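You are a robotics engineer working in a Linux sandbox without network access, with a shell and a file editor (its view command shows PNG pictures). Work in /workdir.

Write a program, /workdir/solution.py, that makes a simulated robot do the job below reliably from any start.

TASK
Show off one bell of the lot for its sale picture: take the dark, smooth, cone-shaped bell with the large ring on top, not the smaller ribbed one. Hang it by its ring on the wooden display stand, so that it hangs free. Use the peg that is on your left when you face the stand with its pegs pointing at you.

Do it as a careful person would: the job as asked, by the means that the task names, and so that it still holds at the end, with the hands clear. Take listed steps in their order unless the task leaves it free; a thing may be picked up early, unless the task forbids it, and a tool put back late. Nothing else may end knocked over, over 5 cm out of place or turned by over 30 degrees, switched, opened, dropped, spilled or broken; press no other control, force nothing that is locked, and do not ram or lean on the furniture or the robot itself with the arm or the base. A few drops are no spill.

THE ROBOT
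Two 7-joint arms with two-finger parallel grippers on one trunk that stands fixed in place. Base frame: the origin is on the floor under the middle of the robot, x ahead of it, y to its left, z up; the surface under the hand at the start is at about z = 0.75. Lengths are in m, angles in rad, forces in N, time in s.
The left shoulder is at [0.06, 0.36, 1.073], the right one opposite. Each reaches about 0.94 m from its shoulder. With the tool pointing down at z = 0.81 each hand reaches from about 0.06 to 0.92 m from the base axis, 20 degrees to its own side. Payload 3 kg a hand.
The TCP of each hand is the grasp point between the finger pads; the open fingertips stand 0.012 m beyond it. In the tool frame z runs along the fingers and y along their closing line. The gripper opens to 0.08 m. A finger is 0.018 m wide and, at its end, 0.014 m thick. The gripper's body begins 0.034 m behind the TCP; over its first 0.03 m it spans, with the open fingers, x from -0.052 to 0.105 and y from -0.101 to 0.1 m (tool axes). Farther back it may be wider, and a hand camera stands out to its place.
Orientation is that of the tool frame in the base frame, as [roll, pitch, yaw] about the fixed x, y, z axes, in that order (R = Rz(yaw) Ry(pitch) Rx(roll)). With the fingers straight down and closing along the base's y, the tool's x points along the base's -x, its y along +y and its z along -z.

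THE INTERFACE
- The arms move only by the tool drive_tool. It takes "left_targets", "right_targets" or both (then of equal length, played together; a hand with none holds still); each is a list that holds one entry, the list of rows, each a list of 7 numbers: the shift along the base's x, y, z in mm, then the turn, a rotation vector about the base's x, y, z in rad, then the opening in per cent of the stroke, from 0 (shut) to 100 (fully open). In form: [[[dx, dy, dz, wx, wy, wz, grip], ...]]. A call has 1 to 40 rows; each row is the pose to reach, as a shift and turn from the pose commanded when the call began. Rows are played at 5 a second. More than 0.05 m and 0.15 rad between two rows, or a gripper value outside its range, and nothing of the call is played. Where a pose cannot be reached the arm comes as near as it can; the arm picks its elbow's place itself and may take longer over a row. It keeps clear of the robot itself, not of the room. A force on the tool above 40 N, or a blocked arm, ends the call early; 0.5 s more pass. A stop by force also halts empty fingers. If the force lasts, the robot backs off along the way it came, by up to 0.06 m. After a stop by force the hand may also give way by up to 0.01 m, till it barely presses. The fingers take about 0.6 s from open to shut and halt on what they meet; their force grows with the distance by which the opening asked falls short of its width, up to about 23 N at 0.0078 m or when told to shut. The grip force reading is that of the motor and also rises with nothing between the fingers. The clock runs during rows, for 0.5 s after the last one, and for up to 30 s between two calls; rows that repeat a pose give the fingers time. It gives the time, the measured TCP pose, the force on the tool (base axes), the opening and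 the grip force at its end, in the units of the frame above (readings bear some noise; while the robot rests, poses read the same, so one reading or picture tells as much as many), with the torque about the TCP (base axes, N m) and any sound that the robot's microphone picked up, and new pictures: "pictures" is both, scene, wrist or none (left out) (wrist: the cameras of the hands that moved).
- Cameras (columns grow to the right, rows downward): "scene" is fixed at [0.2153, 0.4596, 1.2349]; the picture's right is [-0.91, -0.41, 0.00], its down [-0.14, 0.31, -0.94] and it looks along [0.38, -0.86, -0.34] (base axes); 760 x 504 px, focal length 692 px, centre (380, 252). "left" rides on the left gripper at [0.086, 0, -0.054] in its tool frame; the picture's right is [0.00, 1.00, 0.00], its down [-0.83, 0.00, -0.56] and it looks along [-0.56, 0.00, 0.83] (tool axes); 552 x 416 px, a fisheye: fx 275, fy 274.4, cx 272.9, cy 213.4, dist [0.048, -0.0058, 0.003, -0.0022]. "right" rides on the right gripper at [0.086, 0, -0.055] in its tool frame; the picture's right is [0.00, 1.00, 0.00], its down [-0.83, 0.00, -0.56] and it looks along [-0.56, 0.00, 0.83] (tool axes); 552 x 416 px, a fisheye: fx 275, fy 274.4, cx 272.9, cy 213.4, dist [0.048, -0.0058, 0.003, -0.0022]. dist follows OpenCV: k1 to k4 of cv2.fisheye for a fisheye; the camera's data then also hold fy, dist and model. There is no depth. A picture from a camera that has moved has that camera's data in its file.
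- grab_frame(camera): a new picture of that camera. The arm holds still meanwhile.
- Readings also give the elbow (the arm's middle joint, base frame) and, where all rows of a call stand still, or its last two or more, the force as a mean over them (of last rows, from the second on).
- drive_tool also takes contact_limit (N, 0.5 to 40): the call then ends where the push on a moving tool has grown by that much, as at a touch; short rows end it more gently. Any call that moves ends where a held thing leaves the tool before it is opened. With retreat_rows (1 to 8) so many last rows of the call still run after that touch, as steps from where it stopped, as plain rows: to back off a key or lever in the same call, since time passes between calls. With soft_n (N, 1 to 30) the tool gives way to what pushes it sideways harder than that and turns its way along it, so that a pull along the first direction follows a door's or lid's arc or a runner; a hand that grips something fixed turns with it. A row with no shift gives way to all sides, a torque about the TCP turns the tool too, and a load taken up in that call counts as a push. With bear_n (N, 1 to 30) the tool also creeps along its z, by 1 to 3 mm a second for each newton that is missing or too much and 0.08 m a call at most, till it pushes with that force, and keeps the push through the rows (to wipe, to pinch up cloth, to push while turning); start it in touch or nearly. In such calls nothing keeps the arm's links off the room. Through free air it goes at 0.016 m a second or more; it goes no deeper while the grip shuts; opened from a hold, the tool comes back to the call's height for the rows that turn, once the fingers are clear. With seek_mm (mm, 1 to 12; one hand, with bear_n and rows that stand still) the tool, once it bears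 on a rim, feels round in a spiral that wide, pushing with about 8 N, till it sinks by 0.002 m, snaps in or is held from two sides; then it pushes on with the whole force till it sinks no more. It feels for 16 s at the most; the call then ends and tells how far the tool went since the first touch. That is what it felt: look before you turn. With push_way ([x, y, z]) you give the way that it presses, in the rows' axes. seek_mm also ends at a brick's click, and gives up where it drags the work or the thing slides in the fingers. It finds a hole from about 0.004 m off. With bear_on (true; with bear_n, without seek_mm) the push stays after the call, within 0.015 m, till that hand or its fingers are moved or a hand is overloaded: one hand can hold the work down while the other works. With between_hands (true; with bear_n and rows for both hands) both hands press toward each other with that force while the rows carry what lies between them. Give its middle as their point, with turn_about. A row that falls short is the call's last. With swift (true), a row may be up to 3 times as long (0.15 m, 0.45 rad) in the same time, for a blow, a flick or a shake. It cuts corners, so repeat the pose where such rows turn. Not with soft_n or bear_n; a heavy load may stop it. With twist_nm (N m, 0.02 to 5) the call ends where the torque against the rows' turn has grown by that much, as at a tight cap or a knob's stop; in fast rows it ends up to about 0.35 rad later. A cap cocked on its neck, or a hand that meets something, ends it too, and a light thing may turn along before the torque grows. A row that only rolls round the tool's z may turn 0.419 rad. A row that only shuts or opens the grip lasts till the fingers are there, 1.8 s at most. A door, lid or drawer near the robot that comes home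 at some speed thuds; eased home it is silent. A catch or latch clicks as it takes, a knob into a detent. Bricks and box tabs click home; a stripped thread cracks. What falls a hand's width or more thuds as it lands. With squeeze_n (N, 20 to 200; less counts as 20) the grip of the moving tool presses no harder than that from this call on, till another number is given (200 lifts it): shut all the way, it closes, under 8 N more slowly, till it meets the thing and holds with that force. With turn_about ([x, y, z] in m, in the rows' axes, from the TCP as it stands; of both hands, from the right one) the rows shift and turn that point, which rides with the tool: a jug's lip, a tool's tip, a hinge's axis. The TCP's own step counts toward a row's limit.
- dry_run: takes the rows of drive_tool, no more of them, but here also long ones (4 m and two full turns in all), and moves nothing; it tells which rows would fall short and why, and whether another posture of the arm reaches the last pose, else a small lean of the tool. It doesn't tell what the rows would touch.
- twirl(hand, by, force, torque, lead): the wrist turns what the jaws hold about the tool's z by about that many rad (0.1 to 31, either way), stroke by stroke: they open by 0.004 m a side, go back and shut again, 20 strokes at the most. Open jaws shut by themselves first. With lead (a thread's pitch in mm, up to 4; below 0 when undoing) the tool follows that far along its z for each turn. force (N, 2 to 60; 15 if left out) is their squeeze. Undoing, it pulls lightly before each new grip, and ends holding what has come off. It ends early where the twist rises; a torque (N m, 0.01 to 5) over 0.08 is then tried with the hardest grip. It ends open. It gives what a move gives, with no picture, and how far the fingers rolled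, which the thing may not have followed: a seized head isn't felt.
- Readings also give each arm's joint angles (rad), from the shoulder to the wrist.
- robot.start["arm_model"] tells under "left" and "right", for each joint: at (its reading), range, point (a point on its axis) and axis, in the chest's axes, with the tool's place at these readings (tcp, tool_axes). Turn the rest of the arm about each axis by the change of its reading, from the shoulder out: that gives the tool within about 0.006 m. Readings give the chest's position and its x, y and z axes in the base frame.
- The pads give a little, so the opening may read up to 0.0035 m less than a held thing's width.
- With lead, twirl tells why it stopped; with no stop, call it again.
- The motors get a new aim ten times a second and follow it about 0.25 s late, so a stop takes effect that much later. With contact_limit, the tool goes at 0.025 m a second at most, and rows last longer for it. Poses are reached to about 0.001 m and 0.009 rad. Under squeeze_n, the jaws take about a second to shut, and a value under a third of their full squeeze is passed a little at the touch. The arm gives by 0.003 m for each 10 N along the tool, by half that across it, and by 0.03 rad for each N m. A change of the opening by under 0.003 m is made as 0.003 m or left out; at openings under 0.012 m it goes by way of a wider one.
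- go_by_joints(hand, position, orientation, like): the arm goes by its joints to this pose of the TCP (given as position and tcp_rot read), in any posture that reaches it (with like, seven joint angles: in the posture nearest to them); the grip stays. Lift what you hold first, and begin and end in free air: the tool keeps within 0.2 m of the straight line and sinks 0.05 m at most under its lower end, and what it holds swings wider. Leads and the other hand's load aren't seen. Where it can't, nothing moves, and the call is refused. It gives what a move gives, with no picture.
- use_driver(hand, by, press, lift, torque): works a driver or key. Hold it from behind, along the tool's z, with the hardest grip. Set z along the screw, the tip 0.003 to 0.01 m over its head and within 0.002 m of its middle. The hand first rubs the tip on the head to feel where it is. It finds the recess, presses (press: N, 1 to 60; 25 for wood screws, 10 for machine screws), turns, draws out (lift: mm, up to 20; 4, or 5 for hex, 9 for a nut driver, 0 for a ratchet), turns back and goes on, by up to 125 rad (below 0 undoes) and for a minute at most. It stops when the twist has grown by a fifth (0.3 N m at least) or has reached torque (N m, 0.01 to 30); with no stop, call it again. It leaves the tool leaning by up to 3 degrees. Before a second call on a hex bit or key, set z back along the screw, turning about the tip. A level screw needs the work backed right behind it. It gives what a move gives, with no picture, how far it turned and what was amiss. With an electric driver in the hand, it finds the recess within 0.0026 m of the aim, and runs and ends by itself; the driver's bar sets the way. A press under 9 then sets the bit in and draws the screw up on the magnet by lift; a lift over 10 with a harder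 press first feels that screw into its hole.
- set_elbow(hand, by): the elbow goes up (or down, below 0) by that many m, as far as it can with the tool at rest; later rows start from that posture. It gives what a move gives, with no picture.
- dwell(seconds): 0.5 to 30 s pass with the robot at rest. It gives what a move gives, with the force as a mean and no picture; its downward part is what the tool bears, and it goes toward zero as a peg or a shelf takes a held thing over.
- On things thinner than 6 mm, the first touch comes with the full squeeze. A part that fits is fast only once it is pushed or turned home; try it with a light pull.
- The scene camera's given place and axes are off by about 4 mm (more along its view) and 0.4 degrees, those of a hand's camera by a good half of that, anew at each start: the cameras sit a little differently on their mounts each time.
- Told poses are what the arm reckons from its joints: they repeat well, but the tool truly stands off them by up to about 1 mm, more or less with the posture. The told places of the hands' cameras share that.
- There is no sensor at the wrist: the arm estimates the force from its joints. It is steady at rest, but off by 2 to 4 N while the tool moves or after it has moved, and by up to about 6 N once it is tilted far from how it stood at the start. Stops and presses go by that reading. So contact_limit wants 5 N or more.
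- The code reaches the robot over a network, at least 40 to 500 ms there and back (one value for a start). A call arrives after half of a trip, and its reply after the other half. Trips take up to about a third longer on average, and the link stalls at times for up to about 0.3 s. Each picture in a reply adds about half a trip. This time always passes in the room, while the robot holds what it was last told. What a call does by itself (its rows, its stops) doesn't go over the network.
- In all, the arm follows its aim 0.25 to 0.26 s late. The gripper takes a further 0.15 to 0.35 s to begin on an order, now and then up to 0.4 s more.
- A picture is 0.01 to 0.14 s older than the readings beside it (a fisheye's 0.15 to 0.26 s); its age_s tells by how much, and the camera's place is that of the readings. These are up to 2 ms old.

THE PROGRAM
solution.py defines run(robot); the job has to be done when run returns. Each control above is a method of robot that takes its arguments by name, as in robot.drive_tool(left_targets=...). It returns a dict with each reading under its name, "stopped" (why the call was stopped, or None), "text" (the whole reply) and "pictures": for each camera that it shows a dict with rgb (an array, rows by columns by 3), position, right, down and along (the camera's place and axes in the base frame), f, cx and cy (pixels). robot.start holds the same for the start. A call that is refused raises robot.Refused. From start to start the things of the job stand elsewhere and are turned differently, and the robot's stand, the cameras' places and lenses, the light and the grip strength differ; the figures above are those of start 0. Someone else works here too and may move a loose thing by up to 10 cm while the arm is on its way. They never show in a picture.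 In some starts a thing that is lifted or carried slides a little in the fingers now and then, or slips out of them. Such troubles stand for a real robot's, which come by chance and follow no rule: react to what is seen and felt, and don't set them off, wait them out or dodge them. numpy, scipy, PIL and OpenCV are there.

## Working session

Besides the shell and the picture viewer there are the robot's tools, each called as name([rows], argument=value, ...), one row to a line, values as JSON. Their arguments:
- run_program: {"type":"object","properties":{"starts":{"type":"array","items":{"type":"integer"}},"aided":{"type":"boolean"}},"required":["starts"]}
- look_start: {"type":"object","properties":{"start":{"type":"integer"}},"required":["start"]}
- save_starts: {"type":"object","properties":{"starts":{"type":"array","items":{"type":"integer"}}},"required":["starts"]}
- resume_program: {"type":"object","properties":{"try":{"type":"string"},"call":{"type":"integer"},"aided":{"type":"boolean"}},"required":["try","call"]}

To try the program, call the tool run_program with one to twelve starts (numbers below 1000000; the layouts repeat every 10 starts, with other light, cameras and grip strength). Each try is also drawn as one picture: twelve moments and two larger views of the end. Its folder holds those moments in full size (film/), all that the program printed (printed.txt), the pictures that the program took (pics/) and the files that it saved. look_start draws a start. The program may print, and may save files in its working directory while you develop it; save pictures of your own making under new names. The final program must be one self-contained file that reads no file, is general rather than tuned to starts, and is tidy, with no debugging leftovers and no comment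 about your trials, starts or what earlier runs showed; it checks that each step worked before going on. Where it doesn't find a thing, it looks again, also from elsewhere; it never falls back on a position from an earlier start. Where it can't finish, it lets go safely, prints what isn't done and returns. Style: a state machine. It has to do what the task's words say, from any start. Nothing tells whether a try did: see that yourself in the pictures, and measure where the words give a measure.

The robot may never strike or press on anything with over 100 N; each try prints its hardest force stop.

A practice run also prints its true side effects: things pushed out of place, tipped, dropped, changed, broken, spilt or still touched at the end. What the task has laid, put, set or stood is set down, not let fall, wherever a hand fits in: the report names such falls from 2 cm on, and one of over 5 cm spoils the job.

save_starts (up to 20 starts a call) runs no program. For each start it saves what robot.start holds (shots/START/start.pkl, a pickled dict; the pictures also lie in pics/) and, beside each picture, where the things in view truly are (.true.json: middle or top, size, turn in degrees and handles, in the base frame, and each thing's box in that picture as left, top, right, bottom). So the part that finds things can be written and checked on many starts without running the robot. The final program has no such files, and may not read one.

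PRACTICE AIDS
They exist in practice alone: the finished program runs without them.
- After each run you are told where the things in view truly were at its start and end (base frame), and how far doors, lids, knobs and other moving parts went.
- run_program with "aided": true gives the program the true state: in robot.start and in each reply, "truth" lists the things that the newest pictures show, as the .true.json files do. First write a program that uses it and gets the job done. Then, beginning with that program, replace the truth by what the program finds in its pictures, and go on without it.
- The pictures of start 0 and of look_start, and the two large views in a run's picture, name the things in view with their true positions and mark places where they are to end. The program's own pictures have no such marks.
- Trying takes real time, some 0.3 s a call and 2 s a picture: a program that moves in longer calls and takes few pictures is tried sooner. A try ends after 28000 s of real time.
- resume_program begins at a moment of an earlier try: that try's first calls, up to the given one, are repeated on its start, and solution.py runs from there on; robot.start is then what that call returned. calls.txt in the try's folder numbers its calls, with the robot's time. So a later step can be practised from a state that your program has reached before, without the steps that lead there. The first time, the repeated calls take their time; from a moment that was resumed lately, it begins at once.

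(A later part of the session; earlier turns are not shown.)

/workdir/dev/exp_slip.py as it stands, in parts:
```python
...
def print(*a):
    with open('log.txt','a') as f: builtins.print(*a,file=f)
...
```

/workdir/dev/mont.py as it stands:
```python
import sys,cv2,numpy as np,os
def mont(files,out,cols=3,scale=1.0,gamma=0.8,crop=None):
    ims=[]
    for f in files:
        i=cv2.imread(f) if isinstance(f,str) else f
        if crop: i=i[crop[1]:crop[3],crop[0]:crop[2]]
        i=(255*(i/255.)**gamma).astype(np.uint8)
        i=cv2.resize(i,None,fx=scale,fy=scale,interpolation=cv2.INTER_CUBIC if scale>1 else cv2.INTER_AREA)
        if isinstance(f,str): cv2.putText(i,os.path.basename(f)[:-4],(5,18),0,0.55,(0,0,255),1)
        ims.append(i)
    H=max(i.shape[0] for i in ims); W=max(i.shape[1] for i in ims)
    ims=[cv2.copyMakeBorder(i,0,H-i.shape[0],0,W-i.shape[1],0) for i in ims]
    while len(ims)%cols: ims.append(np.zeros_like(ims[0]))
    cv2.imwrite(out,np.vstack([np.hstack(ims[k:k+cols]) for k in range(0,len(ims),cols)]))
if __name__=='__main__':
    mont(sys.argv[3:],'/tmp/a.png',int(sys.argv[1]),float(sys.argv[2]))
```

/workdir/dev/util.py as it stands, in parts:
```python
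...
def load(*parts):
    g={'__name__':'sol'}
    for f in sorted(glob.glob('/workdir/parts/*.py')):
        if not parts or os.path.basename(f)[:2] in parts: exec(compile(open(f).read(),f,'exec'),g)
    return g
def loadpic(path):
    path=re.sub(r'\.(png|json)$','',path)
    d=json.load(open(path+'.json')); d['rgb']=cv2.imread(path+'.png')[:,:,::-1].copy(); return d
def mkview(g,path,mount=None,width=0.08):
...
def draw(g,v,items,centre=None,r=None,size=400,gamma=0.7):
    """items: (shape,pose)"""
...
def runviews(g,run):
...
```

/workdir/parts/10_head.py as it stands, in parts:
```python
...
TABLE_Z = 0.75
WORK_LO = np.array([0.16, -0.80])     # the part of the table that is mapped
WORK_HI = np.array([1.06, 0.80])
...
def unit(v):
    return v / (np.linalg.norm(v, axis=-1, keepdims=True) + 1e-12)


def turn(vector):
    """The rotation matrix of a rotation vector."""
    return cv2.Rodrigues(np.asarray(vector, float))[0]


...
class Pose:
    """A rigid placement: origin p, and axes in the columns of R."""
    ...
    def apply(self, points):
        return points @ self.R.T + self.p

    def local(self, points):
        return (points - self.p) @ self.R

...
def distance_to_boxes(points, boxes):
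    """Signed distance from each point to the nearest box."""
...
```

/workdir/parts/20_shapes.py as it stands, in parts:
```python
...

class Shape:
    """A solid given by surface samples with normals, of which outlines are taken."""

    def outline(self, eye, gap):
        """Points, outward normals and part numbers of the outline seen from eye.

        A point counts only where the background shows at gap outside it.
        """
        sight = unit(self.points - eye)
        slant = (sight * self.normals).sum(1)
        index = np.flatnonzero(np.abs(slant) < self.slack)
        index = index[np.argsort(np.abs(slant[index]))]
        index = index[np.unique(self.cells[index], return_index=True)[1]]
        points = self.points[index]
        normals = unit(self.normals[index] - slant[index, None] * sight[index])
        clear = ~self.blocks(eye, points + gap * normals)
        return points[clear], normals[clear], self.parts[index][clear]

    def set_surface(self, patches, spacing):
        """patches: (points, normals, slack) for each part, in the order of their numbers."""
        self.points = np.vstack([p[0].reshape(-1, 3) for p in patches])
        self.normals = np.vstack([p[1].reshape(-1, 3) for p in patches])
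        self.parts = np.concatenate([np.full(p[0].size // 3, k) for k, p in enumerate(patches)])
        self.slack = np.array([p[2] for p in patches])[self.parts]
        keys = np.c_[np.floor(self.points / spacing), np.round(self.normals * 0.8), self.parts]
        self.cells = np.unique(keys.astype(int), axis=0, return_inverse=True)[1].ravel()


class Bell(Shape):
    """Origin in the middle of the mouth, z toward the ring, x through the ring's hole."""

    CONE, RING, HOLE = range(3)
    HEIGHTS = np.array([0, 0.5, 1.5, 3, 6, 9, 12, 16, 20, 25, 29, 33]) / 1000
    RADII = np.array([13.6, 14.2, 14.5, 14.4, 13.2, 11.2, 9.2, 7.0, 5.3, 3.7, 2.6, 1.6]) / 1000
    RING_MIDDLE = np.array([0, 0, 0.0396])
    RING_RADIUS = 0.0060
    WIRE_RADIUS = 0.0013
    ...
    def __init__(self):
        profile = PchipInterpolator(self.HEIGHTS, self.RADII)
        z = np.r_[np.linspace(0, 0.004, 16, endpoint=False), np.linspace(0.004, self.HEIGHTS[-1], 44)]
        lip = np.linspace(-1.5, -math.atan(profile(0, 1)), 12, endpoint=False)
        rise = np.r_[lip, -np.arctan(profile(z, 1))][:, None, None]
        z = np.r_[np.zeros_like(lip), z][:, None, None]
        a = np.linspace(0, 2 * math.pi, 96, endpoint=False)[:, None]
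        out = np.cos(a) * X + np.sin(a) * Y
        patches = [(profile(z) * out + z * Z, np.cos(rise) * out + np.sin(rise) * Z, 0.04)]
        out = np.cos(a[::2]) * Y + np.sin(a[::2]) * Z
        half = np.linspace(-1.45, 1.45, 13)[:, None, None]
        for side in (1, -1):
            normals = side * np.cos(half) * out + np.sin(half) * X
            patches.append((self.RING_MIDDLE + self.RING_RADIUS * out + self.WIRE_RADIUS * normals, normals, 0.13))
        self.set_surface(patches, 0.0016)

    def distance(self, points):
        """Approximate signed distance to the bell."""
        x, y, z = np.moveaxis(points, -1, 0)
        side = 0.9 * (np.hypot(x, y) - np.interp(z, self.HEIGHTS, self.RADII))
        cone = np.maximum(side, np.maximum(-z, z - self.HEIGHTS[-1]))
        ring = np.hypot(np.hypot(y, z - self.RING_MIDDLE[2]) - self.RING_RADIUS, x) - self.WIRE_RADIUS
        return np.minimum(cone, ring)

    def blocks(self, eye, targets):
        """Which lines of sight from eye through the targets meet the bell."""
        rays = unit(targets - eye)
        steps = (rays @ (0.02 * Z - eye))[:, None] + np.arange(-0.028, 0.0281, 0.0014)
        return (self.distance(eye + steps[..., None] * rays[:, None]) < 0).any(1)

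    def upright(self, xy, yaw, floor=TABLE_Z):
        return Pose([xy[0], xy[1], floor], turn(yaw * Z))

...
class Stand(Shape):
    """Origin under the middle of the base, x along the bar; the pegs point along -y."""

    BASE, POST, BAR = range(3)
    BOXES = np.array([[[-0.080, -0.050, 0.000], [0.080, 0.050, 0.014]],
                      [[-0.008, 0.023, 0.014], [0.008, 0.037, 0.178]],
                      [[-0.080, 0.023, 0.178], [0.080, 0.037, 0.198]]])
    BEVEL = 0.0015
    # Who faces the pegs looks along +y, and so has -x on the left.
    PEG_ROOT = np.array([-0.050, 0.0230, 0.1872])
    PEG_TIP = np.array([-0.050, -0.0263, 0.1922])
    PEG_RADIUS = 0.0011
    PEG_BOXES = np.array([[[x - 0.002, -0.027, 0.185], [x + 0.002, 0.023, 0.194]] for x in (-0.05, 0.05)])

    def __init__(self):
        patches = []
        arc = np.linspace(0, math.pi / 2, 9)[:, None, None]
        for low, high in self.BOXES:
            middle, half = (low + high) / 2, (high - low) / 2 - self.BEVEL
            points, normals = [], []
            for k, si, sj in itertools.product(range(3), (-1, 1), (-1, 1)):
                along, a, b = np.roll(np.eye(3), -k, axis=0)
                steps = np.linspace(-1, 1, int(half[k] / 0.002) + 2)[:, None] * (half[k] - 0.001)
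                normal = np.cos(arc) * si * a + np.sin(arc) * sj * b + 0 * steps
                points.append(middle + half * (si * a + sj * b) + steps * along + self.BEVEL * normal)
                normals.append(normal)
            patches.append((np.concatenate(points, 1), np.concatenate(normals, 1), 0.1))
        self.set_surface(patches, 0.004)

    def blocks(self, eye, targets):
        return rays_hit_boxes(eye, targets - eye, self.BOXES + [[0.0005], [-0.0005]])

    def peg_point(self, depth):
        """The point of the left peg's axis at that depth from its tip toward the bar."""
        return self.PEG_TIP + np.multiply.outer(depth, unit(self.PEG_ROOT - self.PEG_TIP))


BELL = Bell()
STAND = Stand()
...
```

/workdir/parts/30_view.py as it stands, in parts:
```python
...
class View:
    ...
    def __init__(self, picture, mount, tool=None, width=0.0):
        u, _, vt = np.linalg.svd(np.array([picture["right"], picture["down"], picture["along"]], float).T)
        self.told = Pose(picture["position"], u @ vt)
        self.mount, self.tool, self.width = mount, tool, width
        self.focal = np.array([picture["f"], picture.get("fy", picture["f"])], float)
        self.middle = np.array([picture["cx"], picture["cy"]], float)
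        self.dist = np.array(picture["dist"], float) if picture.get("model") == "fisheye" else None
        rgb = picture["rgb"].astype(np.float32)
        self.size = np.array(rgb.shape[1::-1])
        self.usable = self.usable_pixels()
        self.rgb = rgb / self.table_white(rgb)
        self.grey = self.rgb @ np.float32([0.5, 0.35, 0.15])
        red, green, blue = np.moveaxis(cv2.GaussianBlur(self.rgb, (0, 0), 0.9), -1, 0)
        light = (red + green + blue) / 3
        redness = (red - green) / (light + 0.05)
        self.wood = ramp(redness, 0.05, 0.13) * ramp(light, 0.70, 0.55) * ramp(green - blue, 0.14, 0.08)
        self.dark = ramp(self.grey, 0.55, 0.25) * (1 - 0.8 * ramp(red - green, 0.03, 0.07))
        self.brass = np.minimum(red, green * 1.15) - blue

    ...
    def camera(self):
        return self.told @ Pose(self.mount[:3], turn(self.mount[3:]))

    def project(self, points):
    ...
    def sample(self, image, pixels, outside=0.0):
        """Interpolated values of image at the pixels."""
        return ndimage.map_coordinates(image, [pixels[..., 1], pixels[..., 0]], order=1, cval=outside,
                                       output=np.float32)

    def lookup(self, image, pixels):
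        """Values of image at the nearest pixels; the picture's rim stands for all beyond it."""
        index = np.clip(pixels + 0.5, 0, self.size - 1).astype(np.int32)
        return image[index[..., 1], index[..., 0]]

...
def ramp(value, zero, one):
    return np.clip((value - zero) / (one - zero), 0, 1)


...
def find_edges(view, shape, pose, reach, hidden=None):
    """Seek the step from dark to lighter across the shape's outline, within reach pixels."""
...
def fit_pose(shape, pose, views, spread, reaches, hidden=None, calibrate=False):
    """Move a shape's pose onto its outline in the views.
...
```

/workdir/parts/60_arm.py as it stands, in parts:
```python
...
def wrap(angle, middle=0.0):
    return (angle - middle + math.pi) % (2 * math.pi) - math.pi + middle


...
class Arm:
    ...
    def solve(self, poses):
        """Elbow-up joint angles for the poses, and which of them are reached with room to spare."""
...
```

View /tmp/a.png

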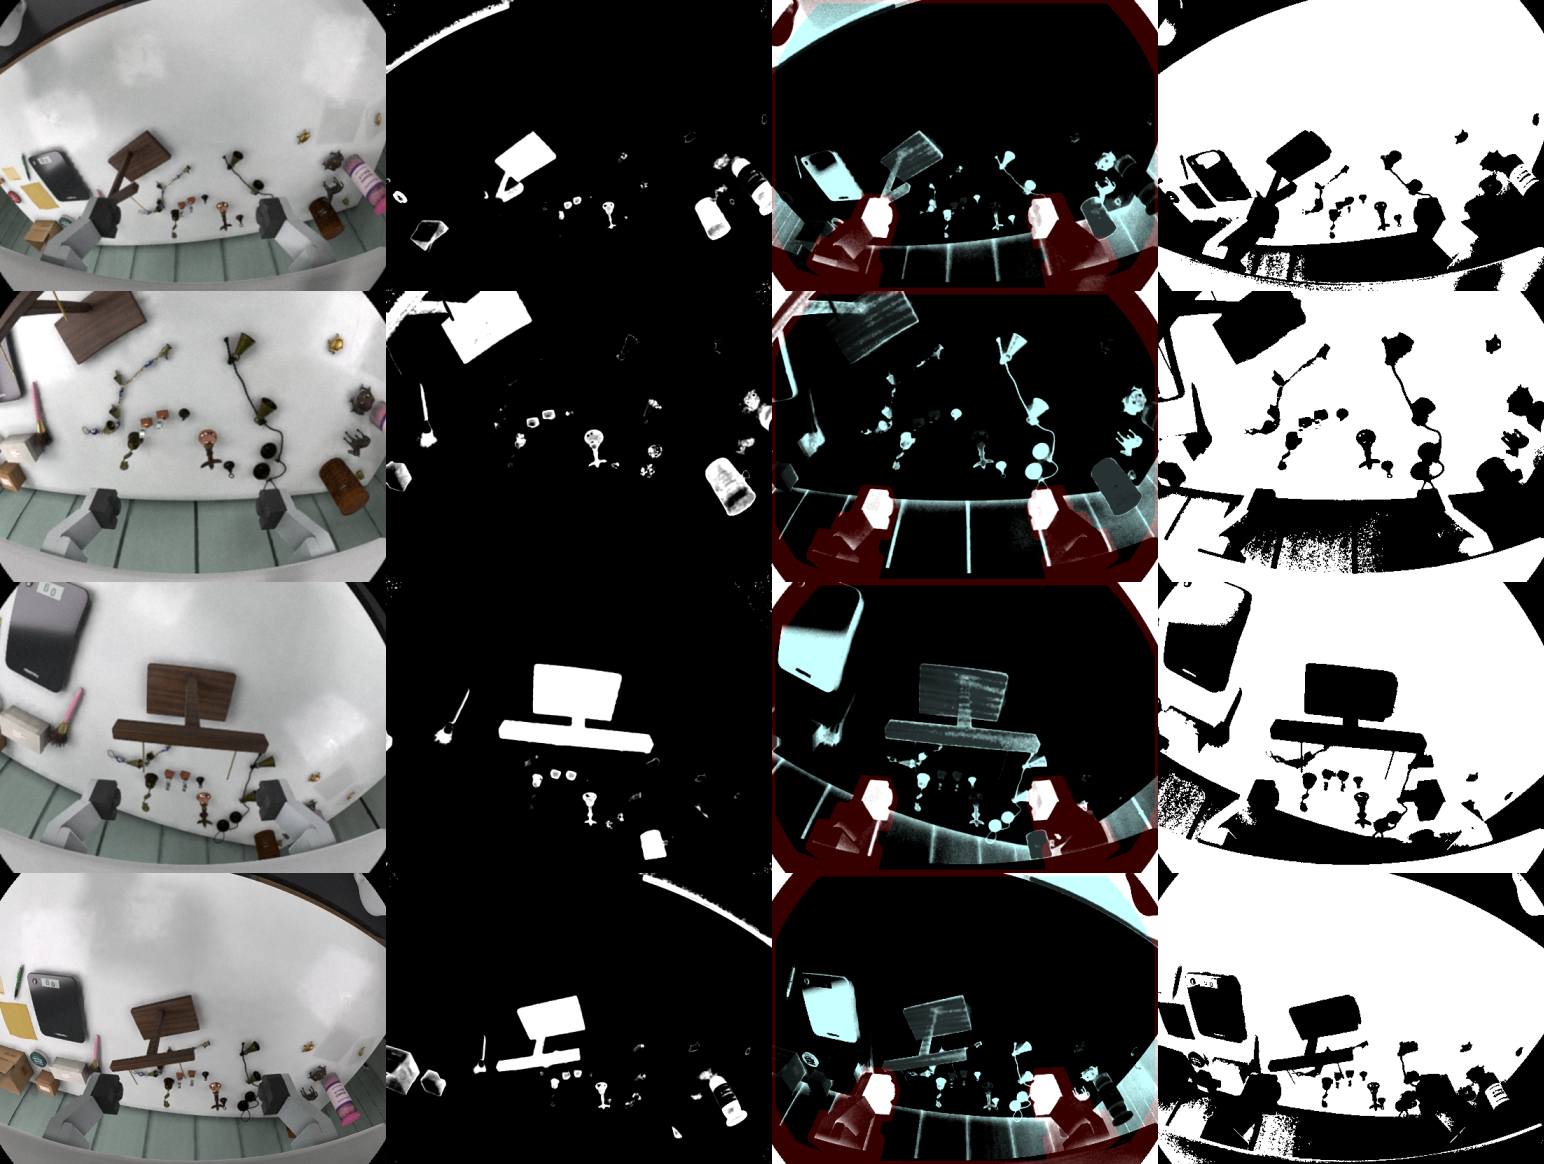

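```bash
cd /workdir && cat > parts/40_find.py <<'E'
# ---------------------------------------------------------- finding things

def table_grid(cell):
    """Cell middles over the mapped part of the table, indexed by x, then y."""
    xs, ys = (np.arange(low + cell / 2, high, cell) for low, high in zip(WORK_LO, WORK_HI))
    return np.stack(np.meshgrid(xs, ys, [0.0], indexing="ij"), -1)[:, :, 0]


def mean_over_views(views, images, points, unseen):
    """The mean of the images at points, over the views that show them."""
    total, count = np.full(points.shape[:-1], 0.1 * unseen), np.full(points.shape[:-1], 0.1)
    for view, image in zip(views, images):
        pixels = view.project(points)
        shown = view.lookup(view.usable, pixels)
        total += shown * view.lookup(image, pixels)
        count += shown
    return (total / count).astype(np.float32)


def peg_support(stand, views):
    """The share of the left peg along which some view shows a thin line of brass."""
    points = stand.apply(STAND.peg_point(np.linspace(0.003, 0.040, 12)))
    best = np.zeros(len(points))
    for view in views:
        across = unit(np.cross(points - view.camera.p, points[-1] - points[0]))
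        pixels = view.project(points + np.multiply.outer(np.arange(-4, 5) / 1000, across))
        brass = view.sample(view.brass, pixels)
        ridge = brass[3:6].max(0) - np.maximum(brass[0], brass[-1])
        best = np.maximum(best, ramp(ridge, 0.02, 0.06) * view.lookup(view.usable, pixels[4]))
    return best.mean()


def stand_support(fit):
    return float(fit.support @ fit.seen / max(fit.seen.sum(), 60))


def find_stand(views):
    """Match the base and the bar to the wood in the views. Gives a rough Fit, or None."""
    cell = 0.005
    grid = table_grid(cell)
    base, bar = STAND.BOXES[STAND.BASE], STAND.BOXES[STAND.BAR]
    woods = [view.wood for view in views]
    low = mean_over_views(views, woods, grid + (TABLE_Z + base[1, 2]) * Z, 0.3)
    high = mean_over_views(views, woods, grid + (TABLE_Z + bar[:, 2].mean()) * Z, 0.3)
    steps = np.arange(-24, 25) * cell
    around = np.stack(np.meshgrid(steps, steps, [0.0], indexing="ij"), -1)[:, :, 0]
    guesses = []
    for yaw in np.radians(np.arange(0, 360, 5)):
        score = 0
        for image, box in ((low, base), (high, bar)):
            distance = distance_to_boxes(around @ turn(yaw * Z) + box[:, 2].mean() * Z, [box])
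            inside, outside = distance < 0, (distance > 0.008) & (distance < 0.025)
            score += cv2.filter2D(image, -1, np.float32(inside / inside.sum() - 0.7 * outside / outside.sum()))
        index = np.unravel_index(score.argmax(), score.shape)
        guesses.append((score[index], Pose(grid[index] + TABLE_Z * Z, turn(yaw * Z))))
    guesses.sort(key=lambda guess: -guess[0])
    fits = [fit_pose(STAND, pose, views, [0.01, 0.01, 0.003, 0.003, 0.003, 0.1], (8, 5, 3))
            for score, pose in guesses[:3] if score > 0.9]
    return max(fits, key=stand_support, default=None)


E
cat > /tmp/t.py <<'E'
import sys,time; sys.path.insert(0,'/workdir/dev')
from util import *
g=load(); globals().update({k:v for k,v in g.items() if not k.startswith('__')})
np.set_printoptions(precision=2,suppress=True,linewidth=200)
ims=[]
for s in [0,1,4,5,7,9]:
    arms,V,T=runviews(g,f'008_start{s}'); t=T['display stand']
    for side in arms:
        W=[v for v in V if v.side==side]; t0=time.time()
        f=find_stand(W[:4])
        def e(f): return np.r_[(f.pose.p-np.r_[t['centre'][:2],.75])*1000, np.degrees(wrap(math.atan2(f.pose.R[1,0],f.pose.R[0,0])-math.radians(t['yaw'])))]
        if f is None: print(s,side,'none'); continue
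        t1=time.time()
        c=fit_pose(STAND,f.pose,W,[.01,.01,.0005,.001,.001,.1],(12,8,5,3,2,2),calibrate=True)
        print(s,side,len(W),'rough',e(f),round(stand_support(f),2),'cal',e(c),c.support,'mount',arms[side].mount*1000,'peg',round(peg_support(c.pose,W[4:]),2),round(t1-t0,2),round(time.time()-t1,2))
        if s==1 and side=='left': ims=[draw(g,v,[(STAND,c.pose)],size=520) for v in W[4:]]
mont(ims,'/tmp/a.png',3,1,1)
E
python /tmp/t.py
```

```text
0 left 5 rough [ 1.81  0.42 -3.06  0.15] 0.85 cal [ 1.67 -0.81 -2.99  0.03] [0.98 0.81 0.76] mount [ 0.1  -1.45  1.82 -1.72 -3.63 -2.29] peg 1.0 0.5 0.04
0 right 7 rough [-0.96 -1.17  1.22 -0.27] 0.92 cal [ 0.91  0.19  1.19 -0.09] [0.99 0.94 0.89] mount [ 0.5   1.78  0.97  0.61  2.43 -0.  ] peg 1.0 0.51 0.06
1 left 7 rough [-1.24 -2.86 -0.83  0.28] 0.99 cal [-0.3  -0.4  -0.81  0.22] [0.99 0.95 0.82] mount [ 1.78  1.37  0.16 -0.33  0.6   2.62] peg 1.0 0.5 0.06
1 right 7 rough [-0.91 -0.63 -0.19  0.32] 0.96 cal [ 0.07 -0.3  -0.16  0.14] [1.   0.83 0.84] mount [ 0.86 -0.45  0.28 -2.72 -1.61  0.3 ] peg 1.0 0.5 0.06
4 left 7 rough [-1.12 -0.61  1.53 -0.4 ] 0.96 cal [-0.65  0.08  1.43 -0.41] [0.97 0.92 0.84] mount [-0.44  1.25 -1.36  0.82  3.28  2.03] peg 1.0 0.49 0.05
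4 right 7 rough [-1.86 -0.21  1.07 -0.1 ] 0.96 cal [-1.06  0.71  0.98 -0.28] [0.97 0.91 0.88] mount [ 2.25  1.56 -1.09  1.75 -3.69 -0.52] peg 1.0 0.5 0.06
5 left 7 rough [ 3.85  0.65  0.66 -0.34] 0.89 cal [ 0.7  -0.26  0.65 -0.35] [0.96 0.97 0.88] mount [-1.02 -1.59 -0.87  1.24 -1.81  1.94] peg 1.0 0.5 0.06
5 right 7 rough [-5.05 -1.58 -0.39 -0.04] 0.83 cal [-1.36  0.26 -0.4  -0.33] [0.88 0.96 0.81] mount [ 2.27  3.46  1.18 -1.36 -1.73 -3.09] peg 1.0 0.5 0.06
7 left 7 rough [-2.64 -2.06  0.28  0.23] 0.78 cal [-0.12 -0.61  0.25  0.54] [0.99 0.83 0.78] mount [-0.74  2.49  0.2   3.05  7.72 -2.34] peg 1.0 0.5 0.06
7 right 7 rough [-0.56 -5.21  0.97  0.35] 0.78 cal [-0.42 -0.14  0.94  0.45] [0.97 0.89 0.78] mount [ 4.79  0.69 -0.17 -0.72  0.85 -3.15] peg 1.0 0.52 0.06
9 left 7 rough [ 1.11 -0.63  0.14  0.16] 0.91 cal [ 0.58 -0.37  0.17  0.2 ] [0.93 0.94 0.91] mount [-0.28 -0.9  -0.72  0.38  1.24 -2.07] peg 1.0 0.51 0.06
9 right 7 rough [ 0.92 -2.7  -0.53 -0.01] 0.88 cal [-0.16 -0.53 -0.54  0.01] [0.93 0.89 0.87] mount [ 1.8  -0.08 -0.74  1.47  0.8  -0.4 ] peg 1.0 0.52 0.06
```

View /tmp/a.png

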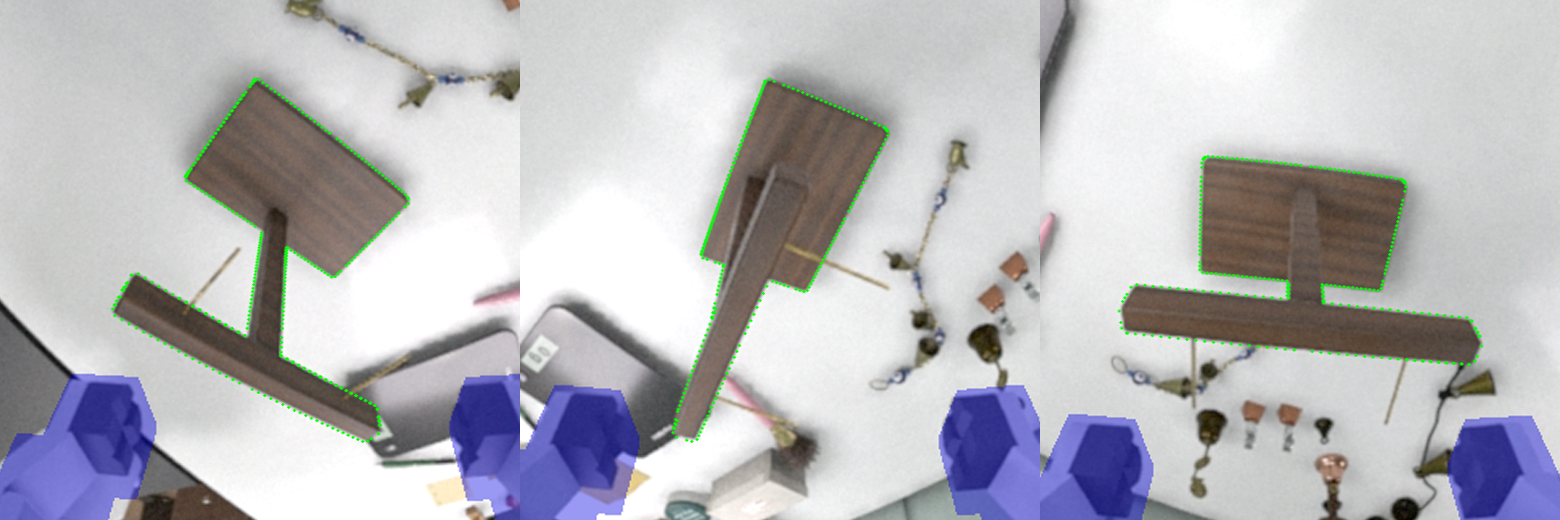

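```bash
cd /workdir && cat > /tmp/t.py <<'E'
import sys,time; sys.path.insert(0,'/workdir/dev')
from util import *
g=load(); globals().update({k:v for k,v in g.items() if not k.startswith('__')})
np.set_printoptions(precision=2,suppress=True,linewidth=200)
D=[]
for s in [0,1,4,5,7,9]:
    arms,V,T=runviews(g,f'008_start{s}'); t=T['display stand']
    for side in arms:
        W=[v for v in V if v.side==side]
        for v in W: del v.rgb,v.wood,v.dark
        if len(W)==7: D.append([s,side,W,Pose(np.r_[t['centre'][:2],.75],turn(math.radians(t['yaw'])*Z))])
names='au av hb pu pv0 pv1 bu bv0 bv1 bz0 bz1 bevel'.split()
x=np.array([80,50,14,8,23,37,80,23,37,178,198,1.5])
def mk(x):
    au,av,hb,pu,pv0,pv1,bu,bv0,bv1,bz0,bz1,bev=x/1000
    Stand.BOXES=np.array([[[-au,-av,0],[au,av,hb]],[[-pu,pv0,hb],[pu,pv1,bz0]],[[-bu,bv0,bz0],[bu,bv1,bz1]]]); Stand.BEVEL=bev
    return Stand()
for it in range(6):
    S=mk(x); H=np.zeros((13,13)); b=np.zeros(13); tot=[]
    for d in D:
        s,side,W,p=d
        f=fit_pose(S,Pose([*p.p[:2],.75],turn(Z*math.atan2(p.R[1,0],p.R[0,0]))),W,[.01,.01,.0004,.001,.001,.1],(8,5,3,2,2) if it==0 else (3,2,2),calibrate=True); d[3]=p=f.pose
        A=[];B=[];r=[];w=[]
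        for v in W:
            e=find_edges(v,S,p,2.5); c=v.camera; n=e.normals@p.R; P=np.eye(3)[e.parts]
            pos,neg=np.maximum(n,0),np.maximum(-n,0)
            J=np.c_[P[:,0]*abs(n[:,0]),P[:,0]*abs(n[:,1]),P[:,0]*pos[:,2],P[:,1]*abs(n[:,0]),-P[:,1]*neg[:,1],P[:,1]*pos[:,1],P[:,2]*abs(n[:,0]),-P[:,2]*neg[:,1],P[:,2]*pos[:,1],-P[:,2]*neg[:,2],P[:,2]*pos[:,2],1-abs(n).sum(1)]*e.scale[:,None]/1000
            A.append(np.c_[J,np.ones(len(J))]); r.append(e.offset); w.append(e.strength/(1+(e.offset/.5)**2))
            B.append(np.c_[e.normals[:,:2],np.cross(e.points-p.p,e.normals)[:,2],-e.normals@c.R,-np.cross(e.points-c.p,e.normals)@c.R]*e.scale[:,None])
        A,B,r,w=np.vstack(A),np.vstack(B),np.concatenate(r),np.concatenate(w)
        pr=1/np.array([1,1,1,.001,.001,.001,.002,.002,.002])**2
        K=np.linalg.inv(B.T@(B*w[:,None])+np.diag(pr)); AB=A.T@(B*w[:,None])
        H+=A.T@(A*w[:,None])-AB@K@AB.T; b+=A.T@(w*r)-AB@K@(B.T@(w*r)-pr*np.r_[0,0,0,W[0].mount]); tot.append((np.median(abs(r)),*f.support))
    st=np.linalg.solve(H+np.eye(13)*3,b); x=x+st[:12]
    print(np.mean(tot,0),'swell',round(st[12],2),dict(zip(names,np.round(x,2).tolist())))
print(np.array([d[2][0].mount*1000 for d in D]).mean(0),np.array([d[2][0].mount*1000 for d in D]).std(0))
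# pegs: brass centre line
rows=[];rhs=[];tips=[]
for s,side,W,p in D:
    for v in W[4:]:
        for dep in np.linspace(.004,.04,10):
            pt=p.apply(S.peg_point(dep)); ax=p.R@unit(S.PEG_ROOT-S.PEG_TIP); ac=unit(np.cross(pt-v.camera.p,ax)); o=np.arange(-16,17)/4000
            px=v.project(pt+o[:,None]*ac)
            if not v.lookup(v.usable,px).all() or S.blocks(p.local(v.camera.p),p.local(pt)[None])[0] and p.local(v.camera.p)[1]>0.02: continue
            br=v.sample(v.brass,px); br=br-np.median(br)
            if br.max()<.06 or abs(br[0])>.02 or abs(br[-1])>.02: continue
            ww=np.maximum(br-.3*br.max(),0); n=ac@p.R; t=dep/.049
            rows.append([n[0],n[2]*(1-t),n[2]*t]); rhs.append((ww*o).sum()/ww.sum()*1000)
        o=np.arange(-24,25)/4000; px=v.project(p.apply(S.peg_point(o))); br=v.sample(v.brass,px)
        if br[-8:].mean()>.08 and abs(br[:8]).max()<.03 and np.linalg.norm(px[0]-px[-1])>12: tips.append(o[np.argmax(br>br[-8:].mean()/2)]*1000)
sol=np.linalg.lstsq(np.array(rows),np.array(rhs),rcond=None); print('peg du,dz_tip,dz_root',sol[0],np.sqrt(sol[1]/len(rhs)),len(rhs),'tip',np.array(tips))
E
python /tmp/t.py
```

```text
[0.34 0.97 0.91 0.86] swell -0.04 {'au': 80.02, 'av': 50.01, 'hb': 15.91, 'pu': 7.99, 'pv0': 22.98, 'pv1': 37.03, 'bu': 80.09, 'bv0': 22.88, 'bv1': 36.98, 'bz0': 177.73, 'bz1': 197.76, 'bevel': 2.3}
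[0.23 0.98 0.92 0.88] swell -0.08 {'au': 80.08, 'av': 50.06, 'hb': 16.74, 'pu': 8.05, 'pv0': 22.89, 'pv1': 37.1, 'bu': 80.16, 'bv0': 22.81, 'bv1': 37.0, 'bz0': 177.69, 'bz1': 197.98, 'bevel': 2.67}
[0.23 0.98 0.93 0.89] swell -0.11 {'au': 80.13, 'av': 50.11, 'hb': 17.07, 'pu': 8.06, 'pv0': 22.8, 'pv1': 37.18, 'bu': 80.2, 'bv0': 22.77, 'bv1': 37.03, 'bz0': 177.69, 'bz1': 198.14, 'bevel': 2.82}
[0.24 0.98 0.93 0.89] swell -0.1 {'au': 80.15, 'av': 50.13, 'hb': 17.25, 'pu': 8.11, 'pv0': 22.76, 'pv1': 37.21, 'bu': 80.23, 'bv0': 22.74, 'bv1': 37.04, 'bz0': 177.68, 'bz1': 198.27, 'bevel': 2.98}
[0.24 0.98 0.93 0.89] swell -0.1 {'au': 80.17, 'av': 50.14, 'hb': 17.35, 'pu': 8.14, 'pv0': 22.75, 'pv1': 37.23, 'bu': 80.25, 'bv0': 22.72, 'bv1': 37.06, 'bz0': 177.69, 'bz1': 198.34, 'bevel': 3.06}
[0.24 0.98 0.93 0.89] swell -0.11 {'au': 80.18, 'av': 50.15, 'hb': 17.35, 'pu': 8.15, 'pv0': 22.75, 'pv1': 37.23, 'bu': 80.26, 'bv0': 22.71, 'bv1': 37.06, 'bz0': 177.69, 'bz1': 198.34, 'bevel': 3.07}
[ 1.06  0.29 -0.25 -1.95  0.69 -0.4 ] [1.49 1.53 0.72 2.02 2.83 2.04]
peg du,dz_tip,dz_root [-2.53  3.59  9.95] [] 2 tip [ 0.5   0.25  0.25 -0.5   1.   -0.5  -1.25  0.    0.25 -1.25 -0.25  0.   -1.    0.75 -0.75 -0.75  0.5  -1.5   0.75]
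```

```bash
cd /workdir && sed -i 's/\[0.080, 0.050, 0.014\]/[0.080, 0.050, 0.017]/; s/\[-0.008, 0.023, 0.014\]/[-0.008, 0.023, 0.017]/; s/BEVEL = 0.0015/BEVEL = 0.0028/' parts/20_shapes.py && python - <<'E'
s=open('/tmp/t.py').read()
s=s.replace("x=np.array([80,50,14,8,23,37,80,23,37,178,198,1.5])","x=np.array([80,50,17,8,23,37,80,23,37,178,198,2.8])").replace("range(6):","range(1):")
s=s.replace("o=np.arange(-16,17)/4000\n","o=np.arange(-24,25)/4000\n").replace("abs(br[0])>.02 or abs(br[-1])>.02","abs(br[0])>.03 or abs(br[-1])>.03").replace("br=br-np.median(br)","br=br-(br[:3].mean()+br[-3:].mean())/2")
s+="\nprint(np.round(br,2))\nims=[]\nfor s,side,W,p in D[1:5]:\n  for v in W[4:]:\n    im=loadpic(v.file)['rgb'][:,:,::-1]; P=v.project(p.apply(S.peg_point(np.linspace(0,.049,4)))); c=P.mean(0); k=3; M=np.array([[k,0,130-k*c[0]],[0,k,130-k*c[1]]]); im=cv2.warpAffine(im,M,(260,260),flags=cv2.INTER_CUBIC)\n    for u in P@M[:,:2].T+M[:,2]: cv2.circle(im,(int(u[0]),int(u[1])),1,(0,0,255),-1)\n    ims.append(im)\nmont(ims,'/tmp/a.png',6,1,.7)\n"
open('/tmp/t.py','w').write(s)
E
python /tmp/t.py
```

```text
[0.21 0.98 0.92 0.88] swell -0.1 {'au': 80.09, 'av': 50.08, 'hb': 17.2, 'pu': 8.08, 'pv0': 22.89, 'pv1': 37.14, 'bu': 80.12, 'bv0': 22.88, 'bv1': 37.06, 'bz0': 177.75, 'bz1': 198.18, 'bevel': 2.86}
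[ 1.1   0.26 -0.16 -1.85  0.59 -0.41] [1.52 1.51 0.73 1.89 2.84 2.04]
peg du,dz_tip,dz_root [-0.04 -0.06  0.  ] [0.42] 297 tip [ 0.75  0.25  0.25 -0.25  1.   -0.5  -1.25  0.25  0.5  -1.25  0.    0.25 -1.    0.75 -0.75 -0.75  0.5  -1.5   1.  ]
[0.   0.   0.   0.   0.   0.   0.   0.01 0.01 0.01 0.01 0.01 0.01 0.01 0.01 0.02 0.02 0.03 0.03 0.04 0.05 0.05 0.06 0.07 0.08 0.09 0.1  0.11 0.12 0.13 0.13 0.14 0.14 0.15 0.15 0.16 0.16 0.17 0.17
 0.17 0.17 0.18 0.18 0.19 0.19 0.19 0.19 0.19 0.2 ]
```

View /tmp/a.png

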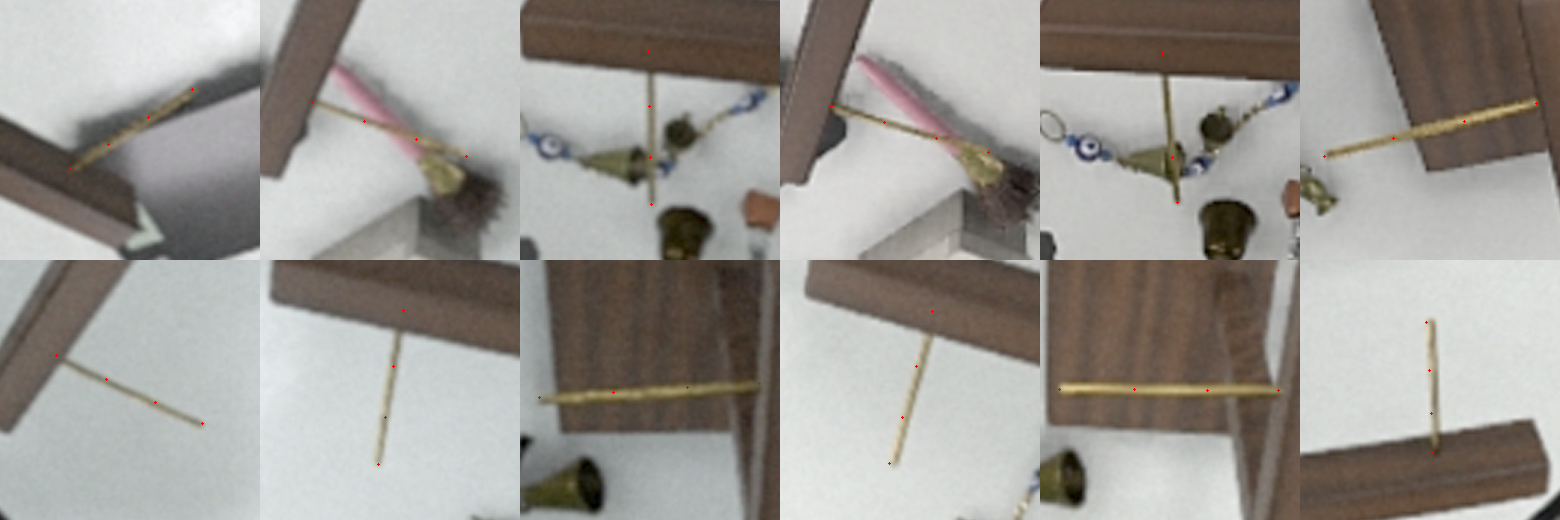

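```bash
cd /workdir && python - <<'E'
p='parts/20_shapes.py'; s=open(p).read()
a=s.index('class Shape:'); b=s.index('class Bell(Shape)')
s=s[:a]+'''class Shape:
    """A solid given by grids of surface points with normals, of which outlines are taken."""

    def __init__(self, patches, spacing):
        """patches: (part number, points, normals). Outline points lie about spacing apart."""
        points, normals, parts, links = [], [], [], []
        for part, grid, grid_normals in patches:
            index = sum(map(len, points)) + np.arange(grid.size // 3).reshape(grid.shape[:2])
            links += [np.stack(pair, -1).reshape(-1, 2)
                      for pair in ((index[:-1], index[1:]), (index[:, :-1], index[:, 1:]))]
            points.append(grid.reshape(-1, 3))
            normals.append(np.broadcast_to(grid_normals, grid.shape).reshape(-1, 3))
            parts.append(np.full(index.size, part))
        self.points, self.normals, self.parts, self.links = map(np.concatenate, (points, normals, parts, links))
        keys = np.c_[np.floor(self.points / spacing), np.round(self.normals * 0.8), self.parts]
        self.cells = np.unique(keys.astype(int), axis=0, return_inverse=True)[1].ravel()

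    def outline(self, eye, gap):
        """Points, outward normals and part numbers of the outline seen from eye.

        A point counts only where the background shows at gap outside it.
        """
        slant = np.einsum("ij,ij->i", self.points - eye, self.normals)
        links = self.links[slant[self.links[:, 0]] * slant[self.links[:, 1]] < 0]
        a, b = links[np.unique(self.cells[links[:, 0]], return_index=True)[1]].T
        share = (slant[a] / (slant[a] - slant[b]))[:, None]
        points = self.points[a] + share * (self.points[b] - self.points[a])
        normals = unit(self.normals[a] + share * (self.normals[b] - self.normals[a]))
        clear = ~self.blocks(eye, points + gap * normals)
        return points[clear], normals[clear], self.parts[a][clear]


'''+s[b:]
a=s.index('        profile = PchipInterpolator'); b=s.index('    def distance(self')
s=s[:a]+'''        profile = PchipInterpolator(self.HEIGHTS, self.RADII)
        z = np.r_[np.linspace(0, 0.006, 8, endpoint=False), np.linspace(0.006, self.HEIGHTS[-1], 20)]
        lip = np.linspace(-1.55, -math.atan(profile(0, 1)), 3, endpoint=False)
        rise = np.r_[lip, -np.arctan(profile(z, 1))][:, None, None]
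        z = np.r_[np.zeros_like(lip), z][:, None, None]
        a = np.linspace(0, 2 * math.pi, 57)[:, None]
        out = np.cos(a) * X + np.sin(a) * Y
        patches = [(self.CONE, profile(z) * out + z * Z, np.cos(rise) * out + np.sin(rise) * Z)]
        out = np.cos(a[::2]) * Y + np.sin(a[::2]) * Z
        half = np.linspace(-1.5, 1.5, 7)[:, None, None]
        for part, side in ((self.RING, 1), (self.HOLE, -1)):
            normals = side * np.cos(half) * out + np.sin(half) * X
            patches.append((part, self.RING_MIDDLE + self.RING_RADIUS * out + self.WIRE_RADIUS * normals, normals))
        super().__init__(patches, 0.0016)

'''+s[b:]
a=s.index('        patches = []\n        arc'); b=s.index('    def blocks(self, eye, targets):\n        return rays_hit')
s=s[:a]+'''        patches = []
        arc = np.linspace(0, math.pi / 2, 5)[:, None, None]
        for part, (low, high) in enumerate(self.BOXES):
            middle, half = (low + high) / 2, (high - low) / 2 - self.BEVEL
            for k, si, sj in itertools.product(range(3), (-1, 1), (-1, 1)):
                along, a, b = np.roll(np.eye(3), -k, axis=0)
                steps = np.linspace(-1, 1, int(half[k] / 0.002) + 2)[:, None] * half[k] * along
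                normals = np.cos(arc) * si * a + np.sin(arc) * sj * b
                patches.append((part, middle + half * (si * a + sj * b) + steps + self.BEVEL * normals, normals))
        super().__init__(patches, 0.004)

'''+s[b:]
s=s.replace("self.BOXES + [[0.0005], [-0.0005]]","self.BOXES + [[0.001], [-0.001]]")
open(p,'w').write(s)
p='parts/30_view.py'; s=open(p).read()
s=s.replace('np.array([picture["cx"], picture["cy"]], float)','np.array([picture["cx"], picture["cy"]], float) - 0.5')
open(p,'w').write(s)
E
ls runs/002_start8/pics/*left.png | xargs -n1 basename | tr '\n' ' '
cat > /tmp/t.py <<'E'
import sys,time; sys.path.insert(0,'/workdir/dev')
from util import *
g=load(); globals().update({k:v for k,v in g.items() if not k.startswith('__')})
np.set_printoptions(precision=2,suppress=True,linewidth=200)
m=np.zeros(6); F=sorted(glob.glob('runs/002_start8/pics/*left.png'))
V=[mkview(g,f,m) for f in F]; n=[int(os.path.basename(f)[:3]) for f in F]
SV=[v for v,k in zip(V,n) if 33<=k<=51]
f=fit_pose(STAND,Pose([.532,-.117,.75],turn(math.radians(-107)*Z)),SV,[.01,.01,.0004,.001,.001,.1],(12,8,5,3,2,2),calibrate=True); print(f.support,f.pose.p*1000,m*1000)
b=BELL.upright([.701,.081],math.radians(-123+90))
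BV=[v for v,k in zip(V,n) if 0<k<33 and np.linalg.norm(v.camera.p-b.p)<.22]; print(len(BV),[round(np.linalg.norm(v.camera.p-b.p),3) for v in BV])
f=fit_pose(BELL,b,BV,[.005,.005,.002,.01,.01,.3],(8,5,3,2,2)); print(f.support,f.seen,f.pose.p*1000)
mont([draw(g,v,[(BELL,f.pose)],size=330) for v in BV[:10]],'/tmp/a.png',5,1,1)
E
python /tmp/t.py
```

```text
000_left.png 003_left.png 006_left.png 008_left.png 010_left.png 012_left.png 015_left.png 017_left.png 020_left.png 022_left.png 025_left.png 028_left.png 030_left.png 033_left.png 035_left.png 037_left.png 040_left.png 042_left.png 044_left.png 047_left.png 049_left.png 051_left.png [0.99 0.97 0.84] [ 532.65 -117.23  750.02] [-1.27 -1.42  3.22 -1.02  1.71 -3.33]
10 [np.float64(0.19), np.float64(0.157), np.float64(0.174), np.float64(0.156), np.float64(0.131), np.float64(0.127), np.float64(0.127), np.float64(0.182), np.float64(0.128), np.float64(0.127)]
[0.09 0.2  0.2 ] [808. 260. 231.] [701.13  81.01 750.07]
```

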